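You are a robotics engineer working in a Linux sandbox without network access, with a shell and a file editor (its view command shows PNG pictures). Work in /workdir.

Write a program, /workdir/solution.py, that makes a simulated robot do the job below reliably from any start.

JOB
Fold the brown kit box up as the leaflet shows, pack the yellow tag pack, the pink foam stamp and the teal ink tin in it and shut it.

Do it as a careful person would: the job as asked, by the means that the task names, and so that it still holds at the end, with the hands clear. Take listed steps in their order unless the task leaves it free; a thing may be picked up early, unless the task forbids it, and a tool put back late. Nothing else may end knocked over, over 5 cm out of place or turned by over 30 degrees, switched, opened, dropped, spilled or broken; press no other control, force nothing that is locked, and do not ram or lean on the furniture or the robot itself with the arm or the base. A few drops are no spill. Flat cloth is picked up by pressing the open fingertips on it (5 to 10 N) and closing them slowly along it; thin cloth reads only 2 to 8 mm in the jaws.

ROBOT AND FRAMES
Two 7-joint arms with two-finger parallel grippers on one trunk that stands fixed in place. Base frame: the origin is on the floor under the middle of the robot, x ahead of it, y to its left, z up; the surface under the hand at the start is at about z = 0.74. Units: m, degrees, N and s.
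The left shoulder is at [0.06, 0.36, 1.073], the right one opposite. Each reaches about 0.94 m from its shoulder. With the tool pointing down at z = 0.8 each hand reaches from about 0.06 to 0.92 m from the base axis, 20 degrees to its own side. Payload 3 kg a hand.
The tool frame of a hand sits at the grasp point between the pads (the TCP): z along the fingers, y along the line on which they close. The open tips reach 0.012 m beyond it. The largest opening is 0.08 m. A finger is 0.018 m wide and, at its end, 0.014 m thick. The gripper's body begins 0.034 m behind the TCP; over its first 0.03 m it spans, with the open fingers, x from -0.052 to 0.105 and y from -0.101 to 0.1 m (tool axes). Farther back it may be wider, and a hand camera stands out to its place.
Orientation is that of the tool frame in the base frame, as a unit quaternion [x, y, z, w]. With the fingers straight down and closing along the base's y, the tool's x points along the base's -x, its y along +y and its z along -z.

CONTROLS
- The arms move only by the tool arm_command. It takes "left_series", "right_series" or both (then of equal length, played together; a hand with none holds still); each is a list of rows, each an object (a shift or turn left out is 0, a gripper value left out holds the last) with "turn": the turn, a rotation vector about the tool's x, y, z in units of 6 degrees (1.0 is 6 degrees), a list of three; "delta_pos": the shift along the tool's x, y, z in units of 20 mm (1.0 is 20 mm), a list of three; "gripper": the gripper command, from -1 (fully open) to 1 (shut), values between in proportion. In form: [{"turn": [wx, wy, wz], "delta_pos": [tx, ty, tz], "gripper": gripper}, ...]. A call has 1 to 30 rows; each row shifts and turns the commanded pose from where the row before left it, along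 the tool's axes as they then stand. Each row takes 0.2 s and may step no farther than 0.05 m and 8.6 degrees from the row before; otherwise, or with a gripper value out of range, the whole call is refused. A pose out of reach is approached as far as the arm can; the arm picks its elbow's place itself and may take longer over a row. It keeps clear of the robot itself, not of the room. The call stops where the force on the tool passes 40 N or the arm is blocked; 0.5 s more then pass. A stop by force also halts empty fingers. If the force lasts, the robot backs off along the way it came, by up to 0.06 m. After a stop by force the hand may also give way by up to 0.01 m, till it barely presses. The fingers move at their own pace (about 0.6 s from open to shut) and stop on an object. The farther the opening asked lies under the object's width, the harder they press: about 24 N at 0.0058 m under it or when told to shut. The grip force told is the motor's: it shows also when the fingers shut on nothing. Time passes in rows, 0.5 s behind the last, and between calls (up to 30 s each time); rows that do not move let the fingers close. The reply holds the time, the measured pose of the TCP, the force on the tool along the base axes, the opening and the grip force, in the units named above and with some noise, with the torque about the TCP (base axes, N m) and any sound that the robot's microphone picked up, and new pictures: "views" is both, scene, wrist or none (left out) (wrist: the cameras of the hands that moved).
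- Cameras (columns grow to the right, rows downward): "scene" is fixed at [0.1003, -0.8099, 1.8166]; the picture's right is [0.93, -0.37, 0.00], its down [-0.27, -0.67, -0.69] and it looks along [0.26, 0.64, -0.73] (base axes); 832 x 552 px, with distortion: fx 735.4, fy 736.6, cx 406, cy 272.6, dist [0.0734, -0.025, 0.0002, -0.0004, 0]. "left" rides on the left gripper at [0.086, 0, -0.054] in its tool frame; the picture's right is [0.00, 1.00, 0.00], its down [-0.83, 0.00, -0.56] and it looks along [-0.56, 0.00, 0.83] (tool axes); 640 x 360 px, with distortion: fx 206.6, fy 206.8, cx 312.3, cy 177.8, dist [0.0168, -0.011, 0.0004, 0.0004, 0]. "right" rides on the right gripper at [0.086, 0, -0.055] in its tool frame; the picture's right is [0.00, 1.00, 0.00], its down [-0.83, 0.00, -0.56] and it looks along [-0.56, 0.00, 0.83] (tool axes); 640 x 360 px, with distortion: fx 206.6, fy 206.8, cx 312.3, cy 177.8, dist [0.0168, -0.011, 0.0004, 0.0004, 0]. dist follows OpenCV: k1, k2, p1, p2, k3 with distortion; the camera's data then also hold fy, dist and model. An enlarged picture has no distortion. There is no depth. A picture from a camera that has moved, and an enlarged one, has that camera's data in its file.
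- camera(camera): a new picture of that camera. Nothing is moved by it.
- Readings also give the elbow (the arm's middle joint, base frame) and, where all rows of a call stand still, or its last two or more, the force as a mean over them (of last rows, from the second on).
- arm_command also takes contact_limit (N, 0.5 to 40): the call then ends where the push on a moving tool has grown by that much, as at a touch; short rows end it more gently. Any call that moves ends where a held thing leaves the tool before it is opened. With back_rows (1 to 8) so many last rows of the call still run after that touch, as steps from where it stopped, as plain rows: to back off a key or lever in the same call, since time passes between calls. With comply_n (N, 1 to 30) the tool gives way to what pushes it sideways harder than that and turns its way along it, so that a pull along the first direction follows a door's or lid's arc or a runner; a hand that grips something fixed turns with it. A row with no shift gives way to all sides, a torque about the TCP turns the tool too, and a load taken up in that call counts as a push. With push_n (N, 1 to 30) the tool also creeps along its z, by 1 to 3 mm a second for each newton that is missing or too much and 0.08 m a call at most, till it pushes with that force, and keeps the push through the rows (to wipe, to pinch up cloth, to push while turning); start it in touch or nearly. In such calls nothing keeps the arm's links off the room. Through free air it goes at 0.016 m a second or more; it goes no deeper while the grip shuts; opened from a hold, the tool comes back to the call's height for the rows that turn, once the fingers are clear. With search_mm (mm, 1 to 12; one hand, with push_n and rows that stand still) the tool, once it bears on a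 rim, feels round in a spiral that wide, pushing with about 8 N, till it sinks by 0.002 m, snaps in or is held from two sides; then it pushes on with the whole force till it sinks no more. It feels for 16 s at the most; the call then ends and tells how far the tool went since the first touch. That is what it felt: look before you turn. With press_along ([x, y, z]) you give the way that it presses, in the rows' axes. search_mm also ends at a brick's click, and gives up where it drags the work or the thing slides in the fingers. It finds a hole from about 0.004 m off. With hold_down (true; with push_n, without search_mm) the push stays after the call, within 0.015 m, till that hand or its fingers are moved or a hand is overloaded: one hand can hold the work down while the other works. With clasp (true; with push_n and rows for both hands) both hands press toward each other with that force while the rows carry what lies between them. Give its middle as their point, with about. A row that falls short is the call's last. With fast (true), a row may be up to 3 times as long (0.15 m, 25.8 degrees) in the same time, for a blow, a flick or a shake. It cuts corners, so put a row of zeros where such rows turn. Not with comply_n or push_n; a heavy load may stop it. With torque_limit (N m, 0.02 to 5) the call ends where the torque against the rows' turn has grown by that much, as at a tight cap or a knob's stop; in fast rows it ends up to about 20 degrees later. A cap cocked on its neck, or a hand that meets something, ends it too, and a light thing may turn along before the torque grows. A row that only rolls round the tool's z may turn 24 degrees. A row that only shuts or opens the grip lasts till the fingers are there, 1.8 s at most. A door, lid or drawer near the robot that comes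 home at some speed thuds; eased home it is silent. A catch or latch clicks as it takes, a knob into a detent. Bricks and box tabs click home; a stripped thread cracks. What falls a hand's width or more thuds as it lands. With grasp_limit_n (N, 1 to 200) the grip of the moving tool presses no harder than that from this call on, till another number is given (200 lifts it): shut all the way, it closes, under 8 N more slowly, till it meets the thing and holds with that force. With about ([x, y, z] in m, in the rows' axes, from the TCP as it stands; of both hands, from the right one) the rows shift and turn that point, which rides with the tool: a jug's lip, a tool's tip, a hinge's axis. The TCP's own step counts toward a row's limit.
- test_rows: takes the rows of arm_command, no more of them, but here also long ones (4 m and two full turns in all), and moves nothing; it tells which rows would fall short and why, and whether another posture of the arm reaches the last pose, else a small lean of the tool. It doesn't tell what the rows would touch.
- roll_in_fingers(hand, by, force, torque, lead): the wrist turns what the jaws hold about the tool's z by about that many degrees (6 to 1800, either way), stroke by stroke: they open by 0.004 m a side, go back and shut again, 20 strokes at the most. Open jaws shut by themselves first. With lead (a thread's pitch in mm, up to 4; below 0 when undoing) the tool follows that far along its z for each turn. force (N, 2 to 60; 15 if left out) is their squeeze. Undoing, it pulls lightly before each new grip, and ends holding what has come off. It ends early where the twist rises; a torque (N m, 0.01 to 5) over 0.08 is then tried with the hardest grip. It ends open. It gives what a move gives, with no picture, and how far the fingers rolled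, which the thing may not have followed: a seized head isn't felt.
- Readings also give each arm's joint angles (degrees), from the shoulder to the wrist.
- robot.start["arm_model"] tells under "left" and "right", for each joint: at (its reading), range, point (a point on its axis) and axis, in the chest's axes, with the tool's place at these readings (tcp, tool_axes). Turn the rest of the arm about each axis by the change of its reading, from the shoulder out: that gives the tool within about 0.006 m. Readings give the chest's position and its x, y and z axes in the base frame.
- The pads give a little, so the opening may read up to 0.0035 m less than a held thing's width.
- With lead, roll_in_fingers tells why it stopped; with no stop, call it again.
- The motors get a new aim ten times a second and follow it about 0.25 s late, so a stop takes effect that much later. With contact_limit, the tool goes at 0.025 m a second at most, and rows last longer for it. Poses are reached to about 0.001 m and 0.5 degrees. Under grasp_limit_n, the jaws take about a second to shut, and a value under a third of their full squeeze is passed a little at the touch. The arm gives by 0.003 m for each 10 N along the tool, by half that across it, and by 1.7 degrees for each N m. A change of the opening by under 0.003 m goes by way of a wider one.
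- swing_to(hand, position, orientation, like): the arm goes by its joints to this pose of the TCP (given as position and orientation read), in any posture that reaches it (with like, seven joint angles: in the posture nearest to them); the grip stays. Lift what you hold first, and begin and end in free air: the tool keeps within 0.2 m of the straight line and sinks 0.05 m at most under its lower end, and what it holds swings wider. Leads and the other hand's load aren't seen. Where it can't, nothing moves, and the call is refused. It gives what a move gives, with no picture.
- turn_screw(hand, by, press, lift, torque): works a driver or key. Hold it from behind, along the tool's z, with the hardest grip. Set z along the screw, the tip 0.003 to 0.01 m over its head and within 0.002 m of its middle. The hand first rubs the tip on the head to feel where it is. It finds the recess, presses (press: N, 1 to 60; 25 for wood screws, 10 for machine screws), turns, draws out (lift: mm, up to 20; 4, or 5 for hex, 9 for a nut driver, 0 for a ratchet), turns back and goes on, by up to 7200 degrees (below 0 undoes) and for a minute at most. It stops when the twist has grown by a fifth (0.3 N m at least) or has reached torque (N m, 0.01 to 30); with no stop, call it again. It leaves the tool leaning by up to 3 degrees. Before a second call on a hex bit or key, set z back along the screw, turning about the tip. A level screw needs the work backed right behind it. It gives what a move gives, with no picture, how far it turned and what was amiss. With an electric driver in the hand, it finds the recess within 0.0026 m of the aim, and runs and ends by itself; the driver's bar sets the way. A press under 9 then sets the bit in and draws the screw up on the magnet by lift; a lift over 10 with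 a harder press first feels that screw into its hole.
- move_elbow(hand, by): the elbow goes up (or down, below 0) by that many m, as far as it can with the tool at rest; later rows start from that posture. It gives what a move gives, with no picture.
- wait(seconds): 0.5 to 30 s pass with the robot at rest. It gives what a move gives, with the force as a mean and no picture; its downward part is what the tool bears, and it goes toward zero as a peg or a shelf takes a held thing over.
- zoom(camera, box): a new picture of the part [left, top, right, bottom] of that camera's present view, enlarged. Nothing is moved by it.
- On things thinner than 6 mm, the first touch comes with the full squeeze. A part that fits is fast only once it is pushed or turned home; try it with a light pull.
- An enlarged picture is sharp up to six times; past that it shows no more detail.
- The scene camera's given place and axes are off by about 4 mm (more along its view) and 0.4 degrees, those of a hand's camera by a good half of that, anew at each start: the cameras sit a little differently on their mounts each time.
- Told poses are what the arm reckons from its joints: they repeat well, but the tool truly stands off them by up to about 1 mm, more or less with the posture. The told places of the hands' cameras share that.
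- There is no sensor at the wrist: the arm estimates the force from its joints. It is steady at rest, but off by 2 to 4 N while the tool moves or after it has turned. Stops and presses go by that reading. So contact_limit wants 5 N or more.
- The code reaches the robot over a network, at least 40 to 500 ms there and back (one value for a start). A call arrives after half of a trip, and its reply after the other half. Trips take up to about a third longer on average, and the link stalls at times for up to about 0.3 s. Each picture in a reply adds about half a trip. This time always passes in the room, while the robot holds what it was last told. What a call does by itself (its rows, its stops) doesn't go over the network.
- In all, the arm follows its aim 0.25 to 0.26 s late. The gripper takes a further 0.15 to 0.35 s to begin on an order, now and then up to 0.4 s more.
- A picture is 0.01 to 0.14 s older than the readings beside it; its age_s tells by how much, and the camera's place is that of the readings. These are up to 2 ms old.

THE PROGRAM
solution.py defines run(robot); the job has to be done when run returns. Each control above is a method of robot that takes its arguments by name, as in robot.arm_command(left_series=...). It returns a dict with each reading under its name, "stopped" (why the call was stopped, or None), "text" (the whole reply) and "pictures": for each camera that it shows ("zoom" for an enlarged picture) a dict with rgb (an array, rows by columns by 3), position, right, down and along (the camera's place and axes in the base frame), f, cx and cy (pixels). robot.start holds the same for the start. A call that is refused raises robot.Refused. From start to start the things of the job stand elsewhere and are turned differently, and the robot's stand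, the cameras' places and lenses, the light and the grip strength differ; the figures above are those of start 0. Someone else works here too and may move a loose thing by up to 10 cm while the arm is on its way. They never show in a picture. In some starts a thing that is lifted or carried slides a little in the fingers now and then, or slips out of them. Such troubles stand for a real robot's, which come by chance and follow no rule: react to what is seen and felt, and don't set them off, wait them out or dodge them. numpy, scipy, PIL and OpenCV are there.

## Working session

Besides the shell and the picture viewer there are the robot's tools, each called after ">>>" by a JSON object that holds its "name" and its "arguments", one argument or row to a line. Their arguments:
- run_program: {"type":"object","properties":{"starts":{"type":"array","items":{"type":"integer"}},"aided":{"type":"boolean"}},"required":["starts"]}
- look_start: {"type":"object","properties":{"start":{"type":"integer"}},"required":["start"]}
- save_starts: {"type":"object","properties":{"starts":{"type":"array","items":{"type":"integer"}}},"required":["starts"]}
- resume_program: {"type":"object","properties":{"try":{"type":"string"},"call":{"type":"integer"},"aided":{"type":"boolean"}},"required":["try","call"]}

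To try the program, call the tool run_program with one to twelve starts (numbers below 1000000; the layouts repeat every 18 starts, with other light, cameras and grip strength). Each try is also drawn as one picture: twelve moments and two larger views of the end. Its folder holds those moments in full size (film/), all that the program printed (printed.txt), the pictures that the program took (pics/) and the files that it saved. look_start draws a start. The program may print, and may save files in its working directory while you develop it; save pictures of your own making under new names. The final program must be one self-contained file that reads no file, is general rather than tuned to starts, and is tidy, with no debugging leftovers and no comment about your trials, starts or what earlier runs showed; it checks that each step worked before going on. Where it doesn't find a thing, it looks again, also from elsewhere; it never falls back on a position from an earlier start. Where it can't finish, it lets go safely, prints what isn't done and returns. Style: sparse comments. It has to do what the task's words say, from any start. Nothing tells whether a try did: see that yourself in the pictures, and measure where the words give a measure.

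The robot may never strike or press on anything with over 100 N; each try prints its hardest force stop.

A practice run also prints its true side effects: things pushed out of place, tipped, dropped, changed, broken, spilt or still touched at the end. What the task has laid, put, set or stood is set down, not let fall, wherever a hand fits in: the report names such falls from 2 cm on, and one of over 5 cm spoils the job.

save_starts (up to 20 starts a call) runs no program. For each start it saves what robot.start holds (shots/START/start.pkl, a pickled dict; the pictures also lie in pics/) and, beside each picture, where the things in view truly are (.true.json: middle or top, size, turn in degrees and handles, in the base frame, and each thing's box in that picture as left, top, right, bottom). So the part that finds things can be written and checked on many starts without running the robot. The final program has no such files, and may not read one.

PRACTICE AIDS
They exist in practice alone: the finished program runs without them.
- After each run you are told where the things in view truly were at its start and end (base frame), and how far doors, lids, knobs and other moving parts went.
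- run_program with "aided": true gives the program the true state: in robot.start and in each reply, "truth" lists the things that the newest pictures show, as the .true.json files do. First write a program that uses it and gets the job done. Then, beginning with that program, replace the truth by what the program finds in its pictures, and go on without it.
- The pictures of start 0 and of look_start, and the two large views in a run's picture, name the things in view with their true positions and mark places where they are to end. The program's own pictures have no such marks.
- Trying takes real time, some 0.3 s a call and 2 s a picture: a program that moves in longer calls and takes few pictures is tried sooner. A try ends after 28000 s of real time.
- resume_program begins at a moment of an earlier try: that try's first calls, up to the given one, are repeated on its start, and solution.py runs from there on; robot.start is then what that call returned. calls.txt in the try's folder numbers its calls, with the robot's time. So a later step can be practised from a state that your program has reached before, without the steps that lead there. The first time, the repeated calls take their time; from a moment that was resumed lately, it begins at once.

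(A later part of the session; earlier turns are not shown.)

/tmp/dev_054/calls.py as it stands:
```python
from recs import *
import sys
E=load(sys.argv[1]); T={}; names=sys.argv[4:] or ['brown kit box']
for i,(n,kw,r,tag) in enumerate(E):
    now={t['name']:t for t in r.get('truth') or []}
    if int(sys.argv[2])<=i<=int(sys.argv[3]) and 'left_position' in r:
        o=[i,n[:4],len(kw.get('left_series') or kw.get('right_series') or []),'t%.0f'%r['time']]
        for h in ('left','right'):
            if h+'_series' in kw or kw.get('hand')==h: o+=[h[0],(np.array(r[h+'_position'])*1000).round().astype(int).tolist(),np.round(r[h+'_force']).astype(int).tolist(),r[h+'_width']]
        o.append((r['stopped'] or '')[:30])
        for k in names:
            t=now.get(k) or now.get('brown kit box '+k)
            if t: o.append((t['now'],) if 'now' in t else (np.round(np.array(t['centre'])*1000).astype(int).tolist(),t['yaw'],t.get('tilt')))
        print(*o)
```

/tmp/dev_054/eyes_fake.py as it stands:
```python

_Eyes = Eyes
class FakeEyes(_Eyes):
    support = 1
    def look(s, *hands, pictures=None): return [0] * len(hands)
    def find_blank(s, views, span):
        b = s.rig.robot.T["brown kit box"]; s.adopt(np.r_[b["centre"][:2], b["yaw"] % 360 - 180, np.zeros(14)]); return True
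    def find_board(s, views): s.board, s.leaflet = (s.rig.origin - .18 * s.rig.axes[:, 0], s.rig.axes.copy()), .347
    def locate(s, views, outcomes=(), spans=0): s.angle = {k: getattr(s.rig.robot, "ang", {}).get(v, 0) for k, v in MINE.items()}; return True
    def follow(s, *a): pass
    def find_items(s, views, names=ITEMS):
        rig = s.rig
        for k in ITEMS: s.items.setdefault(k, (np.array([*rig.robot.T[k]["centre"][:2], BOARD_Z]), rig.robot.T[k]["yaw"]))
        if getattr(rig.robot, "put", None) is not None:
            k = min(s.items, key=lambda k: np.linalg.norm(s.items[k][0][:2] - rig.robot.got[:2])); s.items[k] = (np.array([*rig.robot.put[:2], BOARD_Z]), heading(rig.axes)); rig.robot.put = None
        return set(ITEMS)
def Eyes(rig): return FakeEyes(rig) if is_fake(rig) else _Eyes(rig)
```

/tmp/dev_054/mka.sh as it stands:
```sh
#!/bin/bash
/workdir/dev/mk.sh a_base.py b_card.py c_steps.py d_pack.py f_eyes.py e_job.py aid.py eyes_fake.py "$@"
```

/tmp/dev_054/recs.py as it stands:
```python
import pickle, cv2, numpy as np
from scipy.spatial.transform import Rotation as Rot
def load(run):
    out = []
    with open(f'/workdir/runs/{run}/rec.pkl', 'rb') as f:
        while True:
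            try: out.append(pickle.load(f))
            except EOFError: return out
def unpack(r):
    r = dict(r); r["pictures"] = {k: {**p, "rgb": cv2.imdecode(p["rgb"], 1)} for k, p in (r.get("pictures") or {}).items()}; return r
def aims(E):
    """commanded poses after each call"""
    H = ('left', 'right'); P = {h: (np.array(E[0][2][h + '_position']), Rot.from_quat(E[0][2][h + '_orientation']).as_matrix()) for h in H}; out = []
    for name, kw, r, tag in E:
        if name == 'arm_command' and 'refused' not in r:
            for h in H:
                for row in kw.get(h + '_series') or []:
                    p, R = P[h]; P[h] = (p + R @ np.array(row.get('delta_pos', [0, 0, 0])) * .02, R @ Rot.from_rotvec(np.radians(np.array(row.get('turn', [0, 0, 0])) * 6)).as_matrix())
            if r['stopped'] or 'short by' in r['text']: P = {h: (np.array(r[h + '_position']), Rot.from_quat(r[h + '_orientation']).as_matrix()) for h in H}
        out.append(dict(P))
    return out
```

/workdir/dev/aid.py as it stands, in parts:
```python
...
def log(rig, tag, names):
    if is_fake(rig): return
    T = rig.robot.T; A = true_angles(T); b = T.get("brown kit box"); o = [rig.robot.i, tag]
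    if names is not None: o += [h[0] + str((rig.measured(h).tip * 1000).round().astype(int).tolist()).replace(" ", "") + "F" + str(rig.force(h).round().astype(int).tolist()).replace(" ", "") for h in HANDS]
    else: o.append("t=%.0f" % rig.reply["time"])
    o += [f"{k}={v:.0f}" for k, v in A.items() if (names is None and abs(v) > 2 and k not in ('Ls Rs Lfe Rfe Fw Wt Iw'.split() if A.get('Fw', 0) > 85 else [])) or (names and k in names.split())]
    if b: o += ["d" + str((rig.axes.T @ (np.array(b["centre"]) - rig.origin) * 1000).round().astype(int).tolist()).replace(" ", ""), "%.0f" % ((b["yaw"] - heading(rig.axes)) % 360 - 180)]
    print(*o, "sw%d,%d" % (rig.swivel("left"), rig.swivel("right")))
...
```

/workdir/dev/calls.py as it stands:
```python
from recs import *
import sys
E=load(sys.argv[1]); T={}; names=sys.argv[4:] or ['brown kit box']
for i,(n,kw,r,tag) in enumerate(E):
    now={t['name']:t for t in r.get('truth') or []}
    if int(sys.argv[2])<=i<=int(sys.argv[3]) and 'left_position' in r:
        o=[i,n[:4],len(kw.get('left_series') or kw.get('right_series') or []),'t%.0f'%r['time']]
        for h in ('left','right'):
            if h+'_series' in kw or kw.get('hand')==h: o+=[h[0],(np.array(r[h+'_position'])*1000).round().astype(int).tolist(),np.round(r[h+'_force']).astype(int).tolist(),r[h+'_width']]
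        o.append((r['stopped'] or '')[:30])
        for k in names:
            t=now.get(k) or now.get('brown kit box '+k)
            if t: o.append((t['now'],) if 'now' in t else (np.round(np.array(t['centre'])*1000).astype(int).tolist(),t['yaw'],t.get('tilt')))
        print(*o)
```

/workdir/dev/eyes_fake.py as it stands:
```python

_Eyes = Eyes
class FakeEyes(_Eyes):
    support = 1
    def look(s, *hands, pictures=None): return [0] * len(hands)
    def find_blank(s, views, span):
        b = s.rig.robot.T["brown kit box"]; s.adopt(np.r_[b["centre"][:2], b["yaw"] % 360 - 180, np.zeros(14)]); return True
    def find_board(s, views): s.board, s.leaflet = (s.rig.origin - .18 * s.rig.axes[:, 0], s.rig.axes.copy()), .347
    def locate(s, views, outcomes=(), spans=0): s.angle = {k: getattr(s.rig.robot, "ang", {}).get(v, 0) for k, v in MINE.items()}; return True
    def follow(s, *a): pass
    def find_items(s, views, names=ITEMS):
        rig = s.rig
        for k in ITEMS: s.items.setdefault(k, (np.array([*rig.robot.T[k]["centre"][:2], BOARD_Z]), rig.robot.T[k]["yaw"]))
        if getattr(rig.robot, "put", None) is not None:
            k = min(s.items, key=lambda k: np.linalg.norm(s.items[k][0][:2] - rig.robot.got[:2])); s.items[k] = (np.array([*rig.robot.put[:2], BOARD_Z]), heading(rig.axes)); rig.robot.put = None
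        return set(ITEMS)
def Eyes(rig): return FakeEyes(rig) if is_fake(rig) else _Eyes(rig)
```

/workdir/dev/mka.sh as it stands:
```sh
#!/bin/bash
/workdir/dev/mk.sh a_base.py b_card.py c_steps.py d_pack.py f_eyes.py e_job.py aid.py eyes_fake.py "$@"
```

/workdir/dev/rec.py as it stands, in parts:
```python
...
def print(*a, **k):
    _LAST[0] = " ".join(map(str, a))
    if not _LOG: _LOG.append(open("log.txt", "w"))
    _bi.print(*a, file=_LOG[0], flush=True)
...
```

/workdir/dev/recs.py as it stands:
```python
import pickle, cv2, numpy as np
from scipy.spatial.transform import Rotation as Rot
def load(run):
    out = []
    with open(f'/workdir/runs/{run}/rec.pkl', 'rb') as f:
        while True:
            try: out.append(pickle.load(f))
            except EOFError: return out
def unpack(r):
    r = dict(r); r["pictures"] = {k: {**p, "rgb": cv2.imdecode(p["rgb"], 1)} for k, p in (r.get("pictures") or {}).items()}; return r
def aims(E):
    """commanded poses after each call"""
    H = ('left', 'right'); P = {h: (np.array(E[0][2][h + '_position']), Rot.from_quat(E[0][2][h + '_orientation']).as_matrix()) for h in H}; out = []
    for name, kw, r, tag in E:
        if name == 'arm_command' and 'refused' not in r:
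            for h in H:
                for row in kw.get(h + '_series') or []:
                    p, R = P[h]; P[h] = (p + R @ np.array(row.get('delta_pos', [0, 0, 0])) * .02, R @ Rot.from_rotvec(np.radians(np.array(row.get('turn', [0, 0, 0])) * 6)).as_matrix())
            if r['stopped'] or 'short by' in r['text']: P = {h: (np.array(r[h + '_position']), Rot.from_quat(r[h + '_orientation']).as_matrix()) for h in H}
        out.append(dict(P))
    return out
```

>>> {"name": "run_program", "arguments": {
  "starts": [2,1,5,10,13,16],
  "aided": true
}}

```text
start 2: the program ran to its end; ended at 561 s after 319 calls; force stops 0; side effects: none; picture: runs/055_start2/film.png
truly, at the start (base frame, m): brown kit box middle [0.521, -0.045, 0.747], turned 180.0 degrees; yellow tag pack middle [0.678, 0.225, 0.755], turned 147.0 degrees; brown kit box inside top [0.521, -0.047, 0.749], turned 180.0 degrees; pink foam stamp middle [0.391, 0.297, 0.756], turned -85.0 degrees; teal ink tin middle [0.472, 0.339, 0.756], turned -29.0 degrees; brown kit box right side middle [0.402, -0.045, 0.747], turned to 0.0 degrees (shut 90.0, open 0.0); brown kit box back wall middle [0.52, -0.153, 0.747], turned to -0.0 degrees (shut 90.0, open 0.0); brown kit box right back ear middle [0.402, -0.152, 0.747], turned to 0.0 degrees (shut 90.0, open 0.0); brown kit box front wall middle [0.521, 0.063, 0.747], turned to -0.0 degrees (shut 90.0, open 0.0); black work board middle [0.611, -0.067, 0.743], turned -90.0 degrees; brown kit box right front ear middle [0.403, 0.063, 0.747], turned to -0.0 degrees (shut 90.0, open 0.0); brown kit box left side middle [0.639, -0.045, 0.747], turned to 0.0 degrees (shut 90.0, open 0.0); brown kit box wall top middle [0.521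, 0.093, 0.747], turned to -0.0 degrees (shut 90.0, open 0.0); brown kit box left back ear middle [0.638, -0.153, 0.747], turned to 0.0 degrees (shut 90.0, open 0.0); brown kit box lid middle [0.52, -0.256, 0.747], turned to 0.0 degrees (shut 90.0, open 0.0); brown kit box inner wall middle [0.521, 0.123, 0.747], turned to -0.0 degrees (shut 90.0, open 0.0)
truly, at the end (base frame, m): brown kit box wall top middle [0.503, 0.005, 0.801], turned to 83.8 degrees (shut 90.0, open 0.0); brown kit box front wall middle [0.503, 0.009, 0.774], turned to 89.5 degrees (shut 90.0, open 0.0); brown kit box inner wall middle [0.503, 0.002, 0.775], turned to 95.4 degrees (shut 90.0, open 0.0); brown kit box lid middle [0.51, -0.077, 0.797], turned to 92.0 degrees (shut 90.0, open 0.0); brown kit box left lid wing middle [0.597, -0.068, 0.777], turned to 88.0 degrees (shut 90.0, open 0.0); brown kit box left side middle [0.601, -0.066, 0.774], turned to 89.7 degrees (shut 90.0, open 0.0); brown kit box right side middle [0.418, -0.08, 0.774], turned to 89.8 degrees (shut 90.0, open 0.0); black work board middle [0.611, -0.067, 0.743], turned -90.0 degrees; brown kit box back wall middle [0.516, -0.154, 0.774], turned to 90.5 degrees (shut 90.0, open 0.0); leaflet middle [0.783, -0.067, 0.879], turned -90.0 degrees
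truly, parts that move: brown kit box right side turns from 90 (shut) to 0 (open) degrees: 0 at the start, -4.7 to 147 on the way, 89.8 at the end; brown kit box back wall turns from 90 (shut) to 0 (open) degrees: -0 at the start, -5 to 90.5 on the way, 90.5 at the end; brown kit box right back ear turns from 90 (shut) to 0 (open) degrees: 0 at the start, -28.1 to 156.5 on the way, 90.2 at the end; brown kit box front wall turns from 90 (shut) to 0 (open) degrees: -0 at the start, -0 to 90.6 on the way, 89.5 at the end; brown kit box right front ear turns from 90 (shut) to 0 (open) degrees: -0 at the start, -28.1 to 147 on the way, 89.6 at the end; brown kit box left side turns from 90 (shut) to 0 (open) degrees: 0 at the start, 0 to 146 on the way, 89.7 at the end; brown kit box wall top turns from 90 (shut) to 0 (open) degrees: -0 at the start, -0 to 97.8 on the way, 83.8 at the end; brown kit box left back ear turns from 90 (shut) to 0 (open) degrees: 0 at the start, -26.7 to 159 on the way, 91.6 at the end
END The box is folded, packed and shut. shut> call 319 Ls=90 Rs=90 Lfe=90 Rfe=90 Fw=90 Wt=84 Iw=95 Lbe=92 Rbe=90 Bw=88 Lid=92 Lw=88 Rw=88 Fl=92 box=[0.509, -0.073] yaw=-175.0

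start 1: the program ran to its end; ended at 573 s after 324 calls; force stops 0; side effects: none; picture: runs/055_start1/film.png
truly, at the start (base frame, m): brown kit box middle [0.665, 0.022, 0.747], turned 177.0 degrees; yellow tag pack middle [0.828, 0.339, 0.755], turned -140.0 degrees; brown kit box inside top [0.665, 0.02, 0.749], turned 177.0 degrees; pink foam stamp middle [0.632, 0.316, 0.756], turned -128.0 degrees; teal ink tin middle [0.514, 0.305, 0.756], turned 170.0 degrees; brown kit box right back ear middle [0.542, -0.079, 0.747], turned to 0.0 degrees (shut 90.0, open 0.0); brown kit box right lid wing middle [0.547, -0.187, 0.747], turned to 0.0 degrees (shut 90.0, open 0.0); brown kit box back wall middle [0.66, -0.086, 0.747], turned to -0.0 degrees (shut 90.0, open 0.0); brown kit box lid middle [0.655, -0.189, 0.747], turned to 0.0 degrees (shut 90.0, open 0.0); brown kit box right side middle [0.547, 0.028, 0.747], turned to 0.0 degrees (shut 90.0, open 0.0); brown kit box lid flap middle [0.65, -0.287, 0.747], turned to 0.0 degrees (shut 90.0, open 0.0); brown kit box left lid wing middle [0.762, -0.198, 0.747], turned to 0.0 degrees (shut 90.0, open 0.0); brown kit box left back ear middle [0.778, -0.091, 0.747], turned to 0.0 degrees (shut 90.0, open 0.0); black work board middle [0.754, -0.004, 0.743], turned -93.0 degrees; brown kit box inner wall middle [0.674, 0.189, 0.747], turned to -0.0 degrees (shut 90.0, open 0.0); brown kit box left side middle [0.783, 0.016, 0.747], turned to 0.0 degrees (shut 90.0, open 0.0)
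truly, at the end (base frame, m): brown kit box inside top [0.583, -0.078, 0.749], turned -176.0 degrees; brown kit box wall top middle [0.577, 0.002, 0.801], turned to 83.3 degrees (shut 90.0, open 0.0); brown kit box front wall middle [0.577, 0.006, 0.774], turned to 89.5 degrees (shut 90.0, open 0.0); brown kit box inner wall middle [0.578, -0.001, 0.775], turned to 95.9 degrees (shut 90.0, open 0.0); brown kit box lid flap middle [0.578, -0.006, 0.772], turned to 91.3 degrees (shut 90.0, open 0.0); brown kit box lid middle [0.583, -0.08, 0.797], turned to 91.8 degrees (shut 90.0, open 0.0); brown kit box right lid wing middle [0.496, -0.084, 0.777], turned to 88.1 degrees (shut 90.0, open 0.0); brown kit box right side middle [0.492, -0.083, 0.774], turned to 89.9 degrees (shut 90.0, open 0.0); brown kit box left lid wing middle [0.671, -0.071, 0.777], turned to 88.1 degrees (shut 90.0, open 0.0); brown kit box left side middle [0.674, -0.069, 0.774], turned to 89.9 degrees (shut 90.0, open 0.0); brown kit box back wall middle [0.589, -0.157, 0.774], turned to 90.5 degrees (shut 90.0, open 0.0); black work board middle [0.754, -0.004, 0.743], turned -93.0 degrees; leaflet middle [0.926, -0.013, 0.879], turned -93.0 degrees; yellow t-shirt middle [0.801, -0.688, 0.773], its own corners (two of the hem, then the upper outer ends) [[0.891, -0.658, 0.75], [0.809, -0.651, 0.741], [0.73, -0.619, 0.745], [0.838, -0.774, 0.741]], the middle of its top edge [0.721, -0.727, 0.754], 20% lying open
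truly, parts that move: brown kit box right back ear turns from 90 (shut) to 0 (open) degrees: 0 at the start, -25.3 to 158 on the way, 90.7 at the end; brown kit box right lid wing turns from 90 (shut) to 0 (open) degrees: 0 at the start, -3.4 to 112 on the way, 88.1 at the end; brown kit box back wall turns from 90 (shut) to 0 (open) degrees: -0 at the start, -5.2 to 90.5 on the way, 90.5 at the end; brown kit box lid turns from 90 (shut) to 0 (open) degrees: 0 at the start, -3.4 to 91.8 on the way, 91.8 at the end; brown kit box right side turns from 90 (shut) to 0 (open) degrees: 0 at the start, -3.7 to 145.4 on the way, 89.9 at the end; brown kit box lid flap turns from 90 (shut) to 0 (open) degrees: 0 at the start, 0 to 157.7 on the way, 91.3 at the end; brown kit box left lid wing turns from 90 (shut) to 0 (open) degrees: 0 at the start, 0 to 110.2 on the way, 88.1 at the end; brown kit box left back ear turns from 90 (shut) to 0 (open) degrees: 0 at the start, -27.9 to 159.4 on the way, 91.8 at the end
END The box is folded, packed and shut. shut> call 324 Ls=90 Rs=90 Lfe=90 Rfe=90 Fw=90 Wt=83 Iw=96 Lbe=92 Rbe=91 Bw=90 Lid=92 Lw=88 Rw=88 Fl=91 box=[0.583, -0.076] yaw=-176.0

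start 5: the program ran to its end; ended at 545 s after 313 calls; force stops 1, the hardest at 40 N; side effects: none; picture: runs/055_start5/film.png
truly, at the start (base frame, m): brown kit box middle [0.581, -0.086, 0.747], turned -174.0 degrees; yellow tag pack middle [0.633, 0.232, 0.755], turned 80.0 degrees; brown kit box inside top [0.581, -0.088, 0.749], turned -174.0 degrees; pink foam stamp middle [0.498, 0.208, 0.756], turned 28.0 degrees; teal ink tin middle [0.476, 0.356, 0.754], turned -83.0 degrees; brown kit box back wall middle [0.592, -0.194, 0.747], turned to -0.0 degrees (shut 90.0, open 0.0); brown kit box right side middle [0.463, -0.098, 0.747], turned to 0.0 degrees (shut 90.0, open 0.0); brown kit box right back ear middle [0.475, -0.205, 0.747], turned to 0.0 degrees (shut 90.0, open 0.0); black work board middle [0.673, -0.098, 0.743], turned -84.0 degrees; brown kit box left side middle [0.698, -0.073, 0.747], turned to 0.0 degrees (shut 90.0, open 0.0); brown kit box left back ear middle [0.709, -0.18, 0.747], turned to 0.0 degrees (shut 90.0, open 0.0); brown kit box front wall middle [0.569, 0.022, 0.747], turned to -0.0 degrees (shut 90.0, open 0.0); brown kit box lid middle [0.603, -0.296, 0.747], turned to 0.0 degrees (shut 90.0, open 0.0); brown kit box right front ear middle [0.452, 0.009, 0.747], turned to -0.0 degrees (shut 90.0, open 0.0); brown kit box right lid wing middle [0.497, -0.311, 0.747], turned to 0.0 degrees (shut 90.0, open 0.0); brown kit box wall top middle [0.566, 0.051, 0.747], turned to -0.0 degrees (shut 90.0, open 0.0)
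truly, at the end (base frame, m): brown kit box middle [0.538, -0.084, 0.747], turned 177.0 degrees; yellow tag pack middle [0.572, -0.089, 0.758], turned -3.0 degrees; brown kit box inside top [0.538, -0.086, 0.749], turned 177.0 degrees; pink foam stamp middle [0.501, -0.114, 0.759], turned -3.0 degrees; teal ink tin middle [0.505, -0.059, 0.759], turned -97.0 degrees; brown kit box wall top middle [0.542, -0.006, 0.801], turned to 82.5 degrees (shut 90.0, open 0.0); brown kit box lid flap middle [0.529, -0.259, 0.928], turned to 92.8 degrees (shut 90.0, open 0.0); brown kit box front wall middle [0.542, -0.003, 0.774], turned to 89.5 degrees (shut 90.0, open 0.0); brown kit box inner wall middle [0.542, -0.01, 0.775], turned to 96.7 degrees (shut 90.0, open 0.0); brown kit box lid middle [0.53, -0.241, 0.851], turned to 16.6 degrees (shut 90.0, open 0.0); brown kit box left lid wing middle [0.63, -0.234, 0.862], turned to 52.6 degrees (shut 90.0, open 0.0); brown kit box right side middle [0.446, -0.08, 0.774], turned to 90.2 degrees (shut 90.0, open 0.0); brown kit box left side middle [0.629, -0.089, 0.774], turned to 90.1 degrees (shut 90.0, open 0.0); brown kit box right lid wing middle [0.431, -0.223, 0.862], turned to 54.2 degrees (shut 90.0, open 0.0); brown kit box right back ear middle [0.472, -0.159, 0.774], turned to 90.1 degrees (shut 90.0, open 0.0); brown kit box left back ear middle [0.596, -0.164, 0.774], turned to 93.5 degrees (shut 90.0, open 0.0)
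truly, parts that move: brown kit box back wall turns from 90 (shut) to 0 (open) degrees: -0 at the start, -0.1 to 90.5 on the way, 41.9 at the end; brown kit box right side turns from 90 (shut) to 0 (open) degrees: 0 at the start, -4.2 to 147.2 on the way, 90.2 at the end; brown kit box right back ear turns from 90 (shut) to 0 (open) degrees: 0 at the start, -29.1 to 155.9 on the way, 90.1 at the end; brown kit box left side turns from 90 (shut) to 0 (open) degrees: 0 at the start, 0 to 146.5 on the way, 90.1 at the end; brown kit box left back ear turns from 90 (shut) to 0 (open) degrees: 0 at the start, -27.9 to 162.2 on the way, 93.5 at the end; brown kit box front wall turns from 90 (shut) to 0 (open) degrees: -0 at the start, -0 to 90.6 on the way, 89.5 at the end; brown kit box lid turns from 90 (shut) to 0 (open) degrees: 0 at the start, -3.3 to 36.8 on the way, 16.6 at the end; brown kit box right front ear turns from 90 (shut) to 0 (open) degrees: -0 at the start, -29.2 to 148.6 on the way, 89.6 at the end
END Giving up: the lid did not stay shut. Not done: shutting the lid. shut> call 313 Ls=90 Rs=90 Lfe=90 Rfe=90 Fw=90 Wt=82 Iw=97 Lbe=94 Rbe=90 Bw=42 Lid=17 Lw=53 Rw=54 Fl=93 box=[0.538, -0.084] yaw=177.0

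start 10: the program ran to its end; ended at 8 s after 5 calls; force stops 0; side effects: none; picture: runs/055_start10/film.png
truly, at the start (base frame, m): brown kit box middle [0.601, -0.076, 0.747], turned -173.0 degrees; yellow tag pack middle [0.641, 0.295, 0.755], turned -25.0 degrees; brown kit box inside top [0.601, -0.077, 0.749], turned -173.0 degrees; pink foam stamp middle [0.406, 0.207, 0.756], turned 73.0 degrees; teal ink tin middle [0.45, 0.321, 0.756], turned -88.0 degrees; brown kit box back wall middle [0.615, -0.183, 0.747], turned to -0.0 degrees (shut 90.0, open 0.0); black work board middle [0.693, -0.086, 0.743], turned -83.0 degrees; brown kit box left back ear middle [0.732, -0.167, 0.747], turned to 0.0 degrees (shut 90.0, open 0.0); brown kit box left side middle [0.718, -0.061, 0.747], turned to 0.0 degrees (shut 90.0, open 0.0); leaflet middle [0.864, -0.064, 0.879], turned -83.0 degrees; brown kit box right back ear middle [0.498, -0.198, 0.747], turned to 0.0 degrees (shut 90.0, open 0.0); brown kit box lid middle [0.628, -0.285, 0.747], turned to 0.0 degrees (shut 90.0, open 0.0); brown kit box right side middle [0.484, -0.091, 0.747], turned to 0.0 degrees (shut 90.0, open 0.0); brown kit box front wall middle [0.587, 0.032, 0.747], turned to -0.0 degrees (shut 90.0, open 0.0); brown kit box left lid wing middle [0.735, -0.275, 0.747], turned to 0.0 degrees (shut 90.0, open 0.0); brown kit box left front ear middle [0.704, 0.046, 0.747], turned to -0.0 degrees (shut 90.0, open 0.0)
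truly, at the end (base frame, m): brown kit box middle [0.601, -0.076, 0.747], turned -173.0 degrees; yellow tag pack middle [0.641, 0.295, 0.755], turned -25.0 degrees; brown kit box inside top [0.601, -0.077, 0.749], turned -173.0 degrees; pink foam stamp middle [0.406, 0.207, 0.756], turned 73.0 degrees; teal ink tin middle [0.45, 0.321, 0.756], turned -88.0 degrees; brown kit box front wall middle [0.587, 0.032, 0.747], turned to -0.0 degrees (shut 90.0, open 0.0); brown kit box lid middle [0.628, -0.285, 0.747], turned to 0.0 degrees (shut 90.0, open 0.0); brown kit box wall top middle [0.583, 0.061, 0.747], turned to -0.0 degrees (shut 90.0, open 0.0); brown kit box inner wall middle [0.58, 0.09, 0.747], turned to -0.0 degrees (shut 90.0, open 0.0); brown kit box back wall middle [0.615, -0.183, 0.747], turned to -0.0 degrees (shut 90.0, open 0.0); brown kit box right lid wing middle [0.522, -0.302, 0.747], turned to 0.0 degrees (shut 90.0, open 0.0); brown kit box right front ear middle [0.47, 0.016, 0.747], turned to -0.0 degrees (shut 90.0, open 0.0); brown kit box lid flap middle [0.641, -0.383, 0.747], turned to 0.0 degrees (shut 90.0, open 0.0); brown kit box left lid wing middle [0.735, -0.275, 0.747], turned to 0.0 degrees (shut 90.0, open 0.0); brown kit box left front ear middle [0.704, 0.046, 0.747], turned to -0.0 degrees (shut 90.0, open 0.0); brown kit box right back ear middle [0.498, -0.198, 0.747], turned to 0.0 degrees (shut 90.0, open 0.0)
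truly, parts that move: brown kit box back wall turns from 90 (shut) to 0 (open) degrees: -0 at the start, -0 to -0 on the way, -0 at the end; brown kit box left back ear turns from 90 (shut) to 0 (open) degrees: 0 at the start, 0 to 0 on the way, 0 at the end; brown kit box left side turns from 90 (shut) to 0 (open) degrees: 0 at the start, 0 to 0 on the way, 0 at the end; brown kit box right back ear turns from 90 (shut) to 0 (open) degrees: 0 at the start, 0 to 0 on the way, 0 at the end; brown kit box lid turns from 90 (shut) to 0 (open) degrees: 0 at the start, 0 to 0 on the way, 0 at the end; brown kit box right side turns from 90 (shut) to 0 (open) degrees: 0 at the start, 0 to 0 on the way, 0 at the end; brown kit box front wall turns from 90 (shut) to 0 (open) degrees: -0 at the start, -0 to -0 on the way, -0 at the end; brown kit box left lid wing turns from 90 (shut) to 0 (open) degrees: 0 at the start, 0 to 0 on the way, 0 at the end
END Giving up: swing_to was refused: it found no way there; nothing moved. Not done: finding t None call 5 Ls=0 Rs=0 Lfe=-0 Rfe=-0 Fw=-0 Wt=-0 Iw=-0 Lbe=0 Rbe=0 Bw=-0 Lid=0 Lw=0 Rw=0 Fl=0 box=[0.601, -0.076] yaw=-173.0

start 13: the program ran to its end; ended at 644 s after 342 calls; force stops 0; side effects: none; picture: runs/055_start13/film.png
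truly, at the start (base frame, m): brown kit box middle [0.537, 0.011, 0.747], turned -177.0 degrees; yellow tag pack middle [0.655, 0.321, 0.755], turned -92.0 degrees; brown kit box inside top [0.537, 0.009, 0.749], turned -177.0 degrees; pink foam stamp middle [0.477, 0.25, 0.756], turned 86.0 degrees; teal ink tin middle [0.549, 0.361, 0.756], turned -9.0 degrees; brown kit box right side middle [0.419, 0.004, 0.747], turned to 0.0 degrees (shut 90.0, open 0.0); brown kit box right back ear middle [0.425, -0.103, 0.747], turned to 0.0 degrees (shut 90.0, open 0.0); brown kit box right front ear middle [0.413, 0.112, 0.747], turned to -0.0 degrees (shut 90.0, open 0.0); brown kit box back wall middle [0.543, -0.097, 0.747], turned to -0.0 degrees (shut 90.0, open 0.0); brown kit box right lid wing middle [0.441, -0.21, 0.747], turned to 0.0 degrees (shut 90.0, open 0.0); brown kit box front wall middle [0.531, 0.119, 0.747], turned to -0.0 degrees (shut 90.0, open 0.0); brown kit box wall top middle [0.529, 0.149, 0.747], turned to -0.0 degrees (shut 90.0, open 0.0); brown kit box lid middle [0.549, -0.2, 0.747], turned to 0.0 degrees (shut 90.0, open 0.0); black work board middle [0.628, -0.006, 0.743], turned -87.0 degrees; brown kit box inner wall middle [0.528, 0.178, 0.747], turned to -0.0 degrees (shut 90.0, open 0.0); brown kit box left side middle [0.655, 0.017, 0.747], turned to 0.0 degrees (shut 90.0, open 0.0)
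truly, at the end (base frame, m): brown kit box wall top middle [0.517, 0.009, 0.801], turned to 83.2 degrees (shut 90.0, open 0.0); brown kit box front wall middle [0.517, 0.012, 0.774], turned to 89.5 degrees (shut 90.0, open 0.0); brown kit box inner wall middle [0.518, 0.005, 0.775], turned to 95.9 degrees (shut 90.0, open 0.0); brown kit box lid middle [0.525, -0.074, 0.798], turned to 91.7 degrees (shut 90.0, open 0.0); brown kit box left side middle [0.615, -0.062, 0.774], turned to 89.8 degrees (shut 90.0, open 0.0); brown kit box right side middle [0.433, -0.077, 0.774], turned to 89.9 degrees (shut 90.0, open 0.0); black work board middle [0.628, -0.006, 0.743], turned -87.0 degrees; brown kit box back wall middle [0.531, -0.151, 0.774], turned to 90.5 degrees (shut 90.0, open 0.0); leaflet middle [0.8, 0.003, 0.879], turned -87.0 degrees
truly, parts that move: brown kit box right side turns from 90 (shut) to 0 (open) degrees: 0 at the start, -3.9 to 147.5 on the way, 89.9 at the end; brown kit box right back ear turns from 90 (shut) to 0 (open) degrees: 0 at the start, -30.4 to 159.3 on the way, 92.3 at the end; brown kit box right front ear turns from 90 (shut) to 0 (open) degrees: -0 at the start, -30.4 to 148.3 on the way, 89.6 at the end; brown kit box back wall turns from 90 (shut) to 0 (open) degrees: -0 at the start, -5.8 to 90.5 on the way, 90.5 at the end; brown kit box right lid wing turns from 90 (shut) to 0 (open) degrees: 0 at the start, -6.7 to 110.5 on the way, 88.1 at the end; brown kit box front wall turns from 90 (shut) to 0 (open) degrees: -0 at the start, -0 to 90.6 on the way, 89.5 at the end; brown kit box wall top turns from 90 (shut) to 0 (open) degrees: -0 at the start, -0.1 to 97.6 on the way, 83.2 at the end; brown kit box lid turns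 from 90 (shut) to 0 (open) degrees: 0 at the start, -3.5 to 91.7 on the way, 91.7 at the end
END The box is folded, packed and shut. shut> call 342 Ls=90 Rs=90 Lfe=90 Rfe=90 Fw=90 Wt=83 Iw=96 Lbe=92 Rbe=92 Bw=88 Lid=92 Lw=88 Rw=88 Fl=92 box=[0.524, -0.069] yaw=-175.0

start 16: the program ran to its end; ended at 691 s after 427 calls; force stops 0; side effects: none; picture: runs/055_start16/film.png
truly, at the start (base frame, m): brown kit box middle [0.727, -0.003, 0.747], turned 175.0 degrees; yellow tag pack middle [0.752, 0.246, 0.755], turned 129.0 degrees; brown kit box inside top [0.727, -0.005, 0.749], turned 175.0 degrees; pink foam stamp middle [0.803, 0.447, 0.754], turned -89.0 degrees; teal ink tin middle [0.703, 0.45, 0.754], turned 126.0 degrees; brown kit box right side middle [0.609, 0.007, 0.747], turned to 0.0 degrees (shut 90.0, open 0.0); brown kit box right back ear middle [0.6, -0.1, 0.747], turned to 0.0 degrees (shut 90.0, open 0.0); brown kit box back wall middle [0.717, -0.111, 0.747], turned to -0.0 degrees (shut 90.0, open 0.0); brown kit box right front ear middle [0.619, 0.114, 0.747], turned to -0.0 degrees (shut 90.0, open 0.0); brown kit box right lid wing middle [0.6, -0.207, 0.747], turned to 0.0 degrees (shut 90.0, open 0.0); brown kit box front wall middle [0.737, 0.104, 0.747], turned to -0.0 degrees (shut 90.0, open 0.0); brown kit box lid middle [0.708, -0.214, 0.747], turned to 0.0 degrees (shut 90.0, open 0.0); black work board middle [0.815, -0.033, 0.743], turned -95.0 degrees; brown kit box wall top middle [0.74, 0.134, 0.747], turned to -0.0 degrees (shut 90.0, open 0.0); brown kit box left side middle [0.845, -0.014, 0.747], turned to 0.0 degrees (shut 90.0, open 0.0); brown kit box left back ear middle [0.835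, -0.121, 0.747], turned to 0.0 degrees (shut 90.0, open 0.0)
truly, at the end (base frame, m): pink foam stamp middle [0.863, 0.471, 0.75], turned -87.0 degrees; teal ink tin middle [0.704, 0.452, 0.754], turned 126.0 degrees; brown kit box lid flap middle [0.654, -0.272, 0.918], turned to 89.7 degrees (shut 90.0, open 0.0); brown kit box lid middle [0.653, -0.244, 0.844], turned to 11.1 degrees (shut 90.0, open 0.0); brown kit box back wall middle [0.65, -0.178, 0.765], turned to 41.9 degrees (shut 90.0, open 0.0); black work board middle [0.815, -0.033, 0.743], turned -95.0 degrees
truly, parts that move: brown kit box right side turns from 90 (shut) to 0 (open) degrees: 0 at the start, -3.2 to 144.9 on the way, 90.5 at the end; brown kit box right back ear turns from 90 (shut) to 0 (open) degrees: 0 at the start, -23.8 to 160.1 on the way, 92.3 at the end; brown kit box back wall turns from 90 (shut) to 0 (open) degrees: -0 at the start, -5.4 to 90.5 on the way, 41.9 at the end; brown kit box right front ear turns from 90 (shut) to 0 (open) degrees: -0 at the start, -23.8 to 146.4 on the way, 89.6 at the end; brown kit box right lid wing turns from 90 (shut) to 0 (open) degrees: 0 at the start, -2.1 to 95.3 on the way, 53.5 at the end; brown kit box front wall turns from 90 (shut) to 0 (open) degrees: -0 at the start, -0 to 90.7 on the way, 89.5 at the end; brown kit box lid turns from 90 (shut) to 0 (open) degrees: 0 at the start, -3.5 to 27 on the way, 11.1 at the end; brown kit box wall top turns from 90 (shut) to 0 (open) degrees: -0 at the start, -0.1 to 97.5 on the way, 80.8 at the end
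END Giving up: the pink foam stamp is not in the box. Not done: packing, shutting the lid. pack> call 427 Ls=90 Rs=90 Lfe=90 Rfe=90 Fw=90 Wt=81 Iw=98 Lbe=91 Rbe=92 Bw=42 Lid=11 Lw=53 Rw=54 Fl=90 box=[0.645, -0.077] yaw=-177.0
```

```bash
cd /workdir/runs; cat > ../dev/lg.sh <<'E'
#!/bin/bash
# unusual lines of the logs
for d in "$@"; do echo "--- $d"; grep -E "MISS|^[a-zA-Z ]*: |Hitch|Error|followed|== (begin|shut)" /workdir/runs/$d/log.txt | sed -E 's/ \(the readings.*//; s/; the commanded.*//; s/ (l\[|t=).*//' | cut -c1-150; grep -E " == " /workdir/runs/$d/log.txt | sed -E 's/^[0-9]+ == //; s/ sup.*//' | uniq -c | awk '$1>1{printf "%s %s%s x%d; ", $2,$3,$4,$1}'; grep -oE "sup0\.[0-9]+" /workdir/runs/$d/log.txt | sort | head -2 | tr '\n' ' '; echo; done
E
chmod +x ../dev/lg.sh; ../dev/lg.sh 055_start{2,1,5,10,13,16}; tail -6 055_start5/log.txt | cut -c1-200; cat 055_start10/log.txt | cut -c1-250; grep -E "plan|again|item" 055_start16/log.txt | tail -22 | cut -c1-100
```

```text
--- 055_start2
5 == begin sup0.86 err-0.7,1.8,0.1 
309 followed sup0.47 err-1.2,-1.4,-1.0 Bw:88~42 Lid:65~12 Fl:92~100 Lw:88~56 Rw:88~56
319 == shut sup0.58 err-0.3,1.8,0.2 
pack  x3; sup0.47 sup0.58 
--- 055_start1
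5 == begin sup0.90 err-1.1,0.1,-0.2 
313 followed sup0.78 err-0.2,1.5,-0.2 
324 == shut sup0.73 err-0.9,0.5,0.0 
pack  x3; sup0.70 sup0.71 
--- 055_start5
5 == begin sup0.86 err-1.8,1.5,-0.0 
MISS 296 left [ 0.7 -1.1  3.3] [-0.  2. -0.]
shut: stopped in row 2 (left hand): the force on the tool passed its limit at 40 N
311 == shut sup0.58 err-1.9,1.1,0.0 Bw:42~47
Giving up: the lid did not stay shut. Not done: shutting the lid.
pack  x3; sup0.58 sup0.71 
--- 055_start10
Giving up: swing_to was refused: it found no way there; nothing moved. Not done: finding the things, making room, sides up, front ears in, front wall 

--- 055_start13
5 == begin sup0.89 err-0.3,1.3,0.0 
pack: the teal ink tin is no longer there
331 followed sup0.67 err-0.8,2.4,0.2 
342 == shut sup0.63 err0.1,1.1,0.3 Fl:92~74
pack  x4; sup0.63 sup0.67 
--- 055_start16
5 == begin sup0.88 err-0.6,0.8,-0.2 
pack: stopped in row 10 (left hand): the held thing left the tool
pack: left hand out of reach, approached as far as the arm can: row 2 (row 2: the arm is stretched; short by 0.006 m and 0.0 degrees)
pack: left hand out of reach, approached as far as the arm can: row 2 (row 2: the arm is stretched; short by 0.005 m and 0.0 degrees)
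pack: left hand out of reach, approached as far as the arm can: row 2 (row 2: the arm is stretched; short by 0.006 m and 0.0 degrees)
pack: left hand out of reach, approached as far as the arm can: row 2 (row 2: the arm is stretched; short by 0.006 m and 0.0 degrees)
pack: left hand out of reach, approached as far as the arm can: row 2 (row 2: the arm is stretched; short by 0.006 m and 0.0 degrees)
pack: left hand out of reach, approached as far as the arm can: row 1 (row 1: the arm is stretched; short by 0.006 m and 0.0 degrees)
Giving up: the pink foam stamp is not in the box. Not done: packing, shutting the lid.
pack  x8; sup0.68 sup0.73 
item teal ink tin sc0.86 err-2,-1,0 [-35.  21.   0.]
301 == pack sup0.77 err-1.7,1.9,-0.1  t=522 Lbe=94 Rbe=90 Bw=42 Lid=11 Lw=52 Rw=54 Fl=93 d[2,-1,1] -0 sw3,38
304 up l[-49,74,57]F[-7,2,20] r[70,-10,141]F[-1,0,-1] Bw=42 Lid=37 Lw=52 Rw=54 d[2,-2,1] -0 sw11,64
shut: stopped in row 2 (left hand): the force on the tool passed its limit at 40 N (the readings are from after the stop); the commanded pose is now the measured one
311 == shut sup0.58 err-1.9,1.1,0.0 Bw:42~47 t=541 Lbe=94 Rbe=90 Bw=42 Lid=17 Lw=53 Rw=54 Fl=93 d[2,-1,1] -0 sw3,35
Giving up: the lid did not stay shut. Not done: shutting the lid.
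Giving up: swing_to was refused: it found no way there; nothing moved. Not done: finding the things, making room, sides up, front ears in, front wall up and latched, back ears in, wings and flap up, back wall up, packing, shutting the lid.
again sc0.57 err-8,-2,-3 [-3.  0.  0.]
item pink foam stamp sc0.73 err-6,-1,-1 [238. 535.   0.]
plan pink foam stamp room 8 az 179 [0.238 0.535 0.006]
again sc0.68 err-5,-1,-3 [ 1. -0.  0.]
plan pink foam stamp room 9 az 177 [0.239 0.535 0.006]
again sc0.57 err-9,-2,-3 [-4. -1.  0.]
item pink foam stamp sc0.73 err-6,-2,-1 [238. 535.   0.]
plan pink foam stamp room 8 az 179 [0.238 0.535 0.006]
again sc0.67 err-5,-2,-3 [ 1. -0.  0.]
plan pink foam stamp room 9 az 177 [0.239 0.535 0.006]
again sc0.57 err-9,-2,-3 [-4.  0.  0.]
item pink foam stamp sc0.75 err-6,-2,-1 [238. 535.   0.]
plan pink foam stamp room 8 az 179 [0.238 0.535 0.006]
again sc0.63 err-5,-2,-3 [ 1. -0.  0.]
plan pink foam stamp room 9 az 177 [0.239 0.535 0.006]
again sc0.55 err-9,-2,-3 [-4.  0.  0.]
item pink foam stamp sc0.74 err-6,-1,-1 [238. 536.   0.]
plan pink foam stamp room 8 az 179 [0.238 0.536 0.006]
again sc0.66 err-5,-1,-3 [ 1. -0.  0.]
plan pink foam stamp room 9 az 177 [0.239 0.536 0.006]
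again sc0.57 err-9,-2,-3 [-4. -1.  0.]
item pink foam stamp sc0.75 err-6,-2,-1 [238. 535.   0.]
```

```bash
cd /workdir/dev; python3 calls.py 055_start5 302 309 "brown kit box" lid; python3 - <<'E'
from recs import *
E=load('055_start5')
for i in (304,305,306,307): r=E[i][2]; print(i,r['left_joint angles'],r['right_joint angles'],r['left_elbow'],r['right_elbow'])
print(E[307][2]['text'][-700:])
E=load('055_start10')
for n,kw,r,tag in E: print(n,{k:(len(v) if 'series' in k else np.round(v,2) if k!='hand' else v) for k,v in kw.items()},r.get('refused'),r.get('left_joint angles'),r.get('right_joint angles'))
print(E[0][2]['arm_model']['left']['range'])
E
```

```text
302 arm_ 10 t526 l [494, 1, 824] [-1, 0, -2] 0.0 r [634, -312, 830] [0, 1, 0] 0.0797  ([549, -77, 747], -177.0, 0) (11.0,)
303 arm_ 6 t528 l [494, 0, 815] [-8, 2, 21] 0.0  ([549, -77, 747], -177.0, 0) (11.0,)
304 arm_ 17 t532 r [621, -90, 895] [-1, 0, -1] 0.0797  ([549, -78, 747], -177.0, 0) (36.7,)
305 wait 0 t536  ([549, -78, 747], -177.0, 0) (36.8,)
306 arm_ 2 t536 r [622, -107, 906] [0, 2, -1] 0.0797  ([549, -78, 747], -177.0, 0) (28.2,)
307 arm_ 13 t538 l [494, 0, 816] [-1, 0, 1] 0.0 stopped in row 2 (left hand):  ([549, -78, 747], -177.0, 0) (27.8,)
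308 arm_ 1 t538 l [494, 0, 841] [-1, -1, -1] 0.0 r [622, -107, 905] [-1, 2, -2] 0.0797  ([549, -78, 747], -177.0, 0) (27.6,)
309 arm_ 9 t541 l [532, 34, 918] [-1, 0, -1] 0.08 r [554, -377, 957] [1, 2, 0] 0.0797  ([538, -84, 747], 177.0, 0) (16.6,)
304 [14.3, 28.2, 24.0, 131.1, 14.9, 11.8, -66.7] [-46.4, 70.4, 72.4, 108.8, -25.3, 49.1, -70.0] [0.2609, 0.274, 1.316] [0.3279, -0.527, 1.155]
305 [14.3, 28.3, 24.0, 131.0, 14.9, 11.7, -66.7] [-46.4, 70.4, 72.4, 108.8, -25.3, 49.0, -70.1] [0.2609, 0.274, 1.316] [0.3279, -0.527, 1.155]
306 [14.3, 28.3, 24.0, 131.0, 14.9, 11.7, -66.7] [-49.8, 71.7, 74.1, 109.6, -23.9, 50.6, -72.5] [0.2609, 0.274, 1.316] [0.3189, -0.5431, 1.1509]
307 [14.1, 28.1, 24.2, 131.2, 14.9, 11.8, -66.7] [-49.8, 71.7, 74.1, 109.5, -23.8, 50.7, -72.5] [0.2599, 0.275, 1.3159] [0.3189, -0.5431, 1.1509]
9, 0.275, 1.3159]
right_position: [0.622, -0.1073, 0.9055]
right_orientation: [0.691, -0.592, -0.361, -0.204]
right_force: [-0.5, 1.6, -1.2]
right_wrist_torque: [-0.32, 0.07, 0.04]
right_width: 0.0797
right_finger_force: 0.0
right_joint angles: [-49.8, 71.7, 74.1, 109.5, -23.8, 50.7, -72.5]
right_elbow: [0.3189, -0.5431, 1.1509]
left joints allow a turn about the tool's z of: [200.0, -220.0]
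chest position: [0.0, 0.0001, 1.0731]
chest axes: [[1.0, 0.0, 0.0001], [0.0, 1.0, 0.0], [-0.0001, 0.0, 1.0]]
stops so far: 1, the hardest at 40 N
stopped in row 2 (left hand): the force on the tool passed its limit at 40 N (the readings are from after the stop); the commanded pose is now the measured one
start {} None [-10.2, -19.6, 2.4, 148.8, 1.1, 50.8, -8.5] [16.6, 16.5, 5.3, 108.8, -1.8, 54.9, 22.7]
arm_command {'left_series': 1, 'right_series': 1} None [-10.2, -19.6, 2.4, 148.8, 1.1, 50.8, -8.5] [16.6, 16.5, 5.3, 108.8, -1.8, 54.9, 22.7]
arm_command {'left_series': 14, 'right_series': 14} None [13.6, 22.0, 19.4, 114.8, -7.1, 42.7, -45.7] [-4.6, 14.6, 12.6, 124.5, -0.1, 41.1, -89.6]
swing_to {'hand': 'right', 'position': array([ 0.62, -0.28,  0.92]), 'orientation': array([ 0.75, -0.66, -0.02, -0.02]), 'like': array([-58.86,  38.42,  70.23, 121.67, -43.12,  52.24, -61.04])} it found no way there; nothing moved None None
arm_command {'left_series': 1} None [13.7, 22.0, 19.3, 114.8, -7.2, 42.7, -45.7] [-4.6, 14.6, 12.6, 124.5, -0.2, 41.2, -89.6]
arm_command {'right_series': 1} None [13.7, 22.0, 19.3, 114.8, -7.2, 42.7, -45.7] [-4.6, 14.6, 12.6, 124.5, -0.2, 41.2, -89.6]
[[-164.0, 164.0], [-99.0, 99.0], [-164.0, 164.0], [6.0, 174.0], [-164.0, 164.0], [-33.0, 179.0], [-209.0, 119.0]]
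```

```bash
cd /workdir/dev; sed -n '303,308p' ../runs/055_start5/calls.txt | cut -c1-200; python3 - <<'E'
from recs import *
E=load('055_start5')
print([ (np.round(r['delta_pos'],2).tolist(),np.round(r['turn'],2).tolist()) for r in E[307][1]['left_series'][:3]])
A=aims(E)
for i in (301,302,303,306): print(i, (A[i]['left'][0]-E[i][2]['left_position']).round(4))
E
FROM=055_start5 ./mka.sh
```

```text
303 527.8 s arm_command
304 531.8 s arm_command
305 535.5 s wait
306 536.5 s arm_command
307 537.5 s arm_command
308 538.3 s arm_command
[([-0.31, -0.0, -0.95], [0.0, 0.0, 0.0]), ([-0.19, -0.66, -0.18], [-0.39, 0.19, -1.14]), ([-0.11, -0.67, -0.21], [-0.39, 0.19, -1.14])]Traceback (most recent call last):
  File "<stdin>", line 5, in <module>
KeyError: 'left_position'
```

>>> {"name": "resume_program", "arguments": {
  "try": "055_start5",
  "call": 306,
  "aided": true
}}

```text
start 5: the program ran to its end; ended at 566 s after 7 calls; force stops 1, the hardest at 40 N; side effects: none; picture: runs/056_start5/film.png
truly, at the start (base frame, m): brown kit box middle [0.581, -0.086, 0.747], turned -174.0 degrees; yellow tag pack middle [0.633, 0.232, 0.755], turned 80.0 degrees; brown kit box inside top [0.581, -0.088, 0.749], turned -174.0 degrees; pink foam stamp middle [0.498, 0.208, 0.756], turned 28.0 degrees; teal ink tin middle [0.476, 0.356, 0.754], turned -83.0 degrees; brown kit box back wall middle [0.592, -0.194, 0.747], turned to -0.0 degrees (shut 90.0, open 0.0); brown kit box right side middle [0.463, -0.098, 0.747], turned to 0.0 degrees (shut 90.0, open 0.0); brown kit box right back ear middle [0.475, -0.205, 0.747], turned to 0.0 degrees (shut 90.0, open 0.0); black work board middle [0.673, -0.098, 0.743], turned -84.0 degrees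; brown kit box left side middle [0.698, -0.073, 0.747], turned to 0.0 degrees (shut 90.0, open 0.0); brown kit box left back ear middle [0.709, -0.18, 0.747], turned to 0.0 degrees (shut 90.0, open 0.0); brown kit box front wall middle [0.569, 0.022, 0.747], turned to -0.0 degrees (shut 90.0, open 0.0); brown kit box lid middle [0.603, -0.296, 0.747], turned to 0.0 degrees (shut 90.0, open 0.0); brown kit box right front ear middle [0.452, 0.009, 0.747], turned to -0.0 degrees (shut 90.0, open 0.0); brown kit box right lid wing middle [0.497, -0.311, 0.747], turned to 0.0 degrees (shut 90.0, open 0.0); brown kit box wall top middle [0.566, 0.051, 0.747], turned to -0.0 degrees (shut 90.0, open 0.0)
truly, at the end (base frame, m): brown kit box middle [0.537, -0.083, 0.747], turned 177.0 degrees; yellow tag pack middle [0.571, -0.088, 0.758], turned -3.0 degrees; brown kit box inside top [0.537, -0.085, 0.749], turned 177.0 degrees; pink foam stamp middle [0.5, -0.113, 0.759], turned -3.0 degrees; teal ink tin middle [0.504, -0.059, 0.759], turned -96.0 degrees; brown kit box wall top middle [0.541, -0.005, 0.801], turned to 82.4 degrees (shut 90.0, open 0.0); brown kit box lid flap middle [0.529, -0.258, 0.928], turned to 92.8 degrees (shut 90.0, open 0.0); brown kit box front wall middle [0.541, -0.002, 0.774], turned to 89.5 degrees (shut 90.0, open 0.0); brown kit box inner wall middle [0.541, -0.009, 0.775], turned to 96.7 degrees (shut 90.0, open 0.0); brown kit box lid middle [0.53, -0.24, 0.851], turned to 16.6 degrees (shut 90.0, open 0.0); brown kit box left lid wing middle [0.63, -0.232, 0.862], turned to 52.6 degrees (shut 90.0, open 0.0); brown kit box right side middle [0.446, -0.079, 0.774], turned to 90.2 degrees (shut 90.0, open 0.0); brown kit box left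 side middle [0.629, -0.088, 0.774], turned to 90.1 degrees (shut 90.0, open 0.0); brown kit box right lid wing middle [0.432, -0.223, 0.862], turned to 54.2 degrees (shut 90.0, open 0.0); brown kit box right back ear middle [0.472, -0.159, 0.774], turned to 90.1 degrees (shut 90.0, open 0.0); brown kit box left back ear middle [0.596, -0.163, 0.774], turned to 93.5 degrees (shut 90.0, open 0.0)
truly, parts that move: brown kit box back wall turns from 90 (shut) to 0 (open) degrees: -0 at the start, -0.1 to 90.5 on the way, 41.9 at the end; brown kit box right side turns from 90 (shut) to 0 (open) degrees: 0 at the start, -4.2 to 147.2 on the way, 90.2 at the end; brown kit box right back ear turns from 90 (shut) to 0 (open) degrees: 0 at the start, -29.1 to 155.9 on the way, 90.1 at the end; brown kit box left side turns from 90 (shut) to 0 (open) degrees: 0 at the start, 0 to 146.5 on the way, 90.1 at the end; brown kit box left back ear turns from 90 (shut) to 0 (open) degrees: 0 at the start, -27.9 to 162.2 on the way, 93.5 at the end; brown kit box front wall turns from 90 (shut) to 0 (open) degrees: -0 at the start, -0 to 90.6 on the way, 89.5 at the end; brown kit box lid turns from 90 (shut) to 0 (open) degrees: 0 at the start, -3.3 to 36.8 on the way, 16.6 at the end; brown kit box right front ear turns from 90 (shut) to 0 (open) degrees: -0 at the start, -29.2 to 148.6 on the way, 89.6 at the end
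replaying 306 calls
END Giving up: the lid did not stay shut. Not done: shutting the lid. shut> call 313 Ls=90 Rs=90 Lfe=90 Rfe=90 Fw=90 Wt=82 Iw=97 Lbe=94 Rbe=90 Bw=42 Lid=17 Lw=53 Rw=54 Fl=93 box=[0.537, -0.083] yaw=177.0
```

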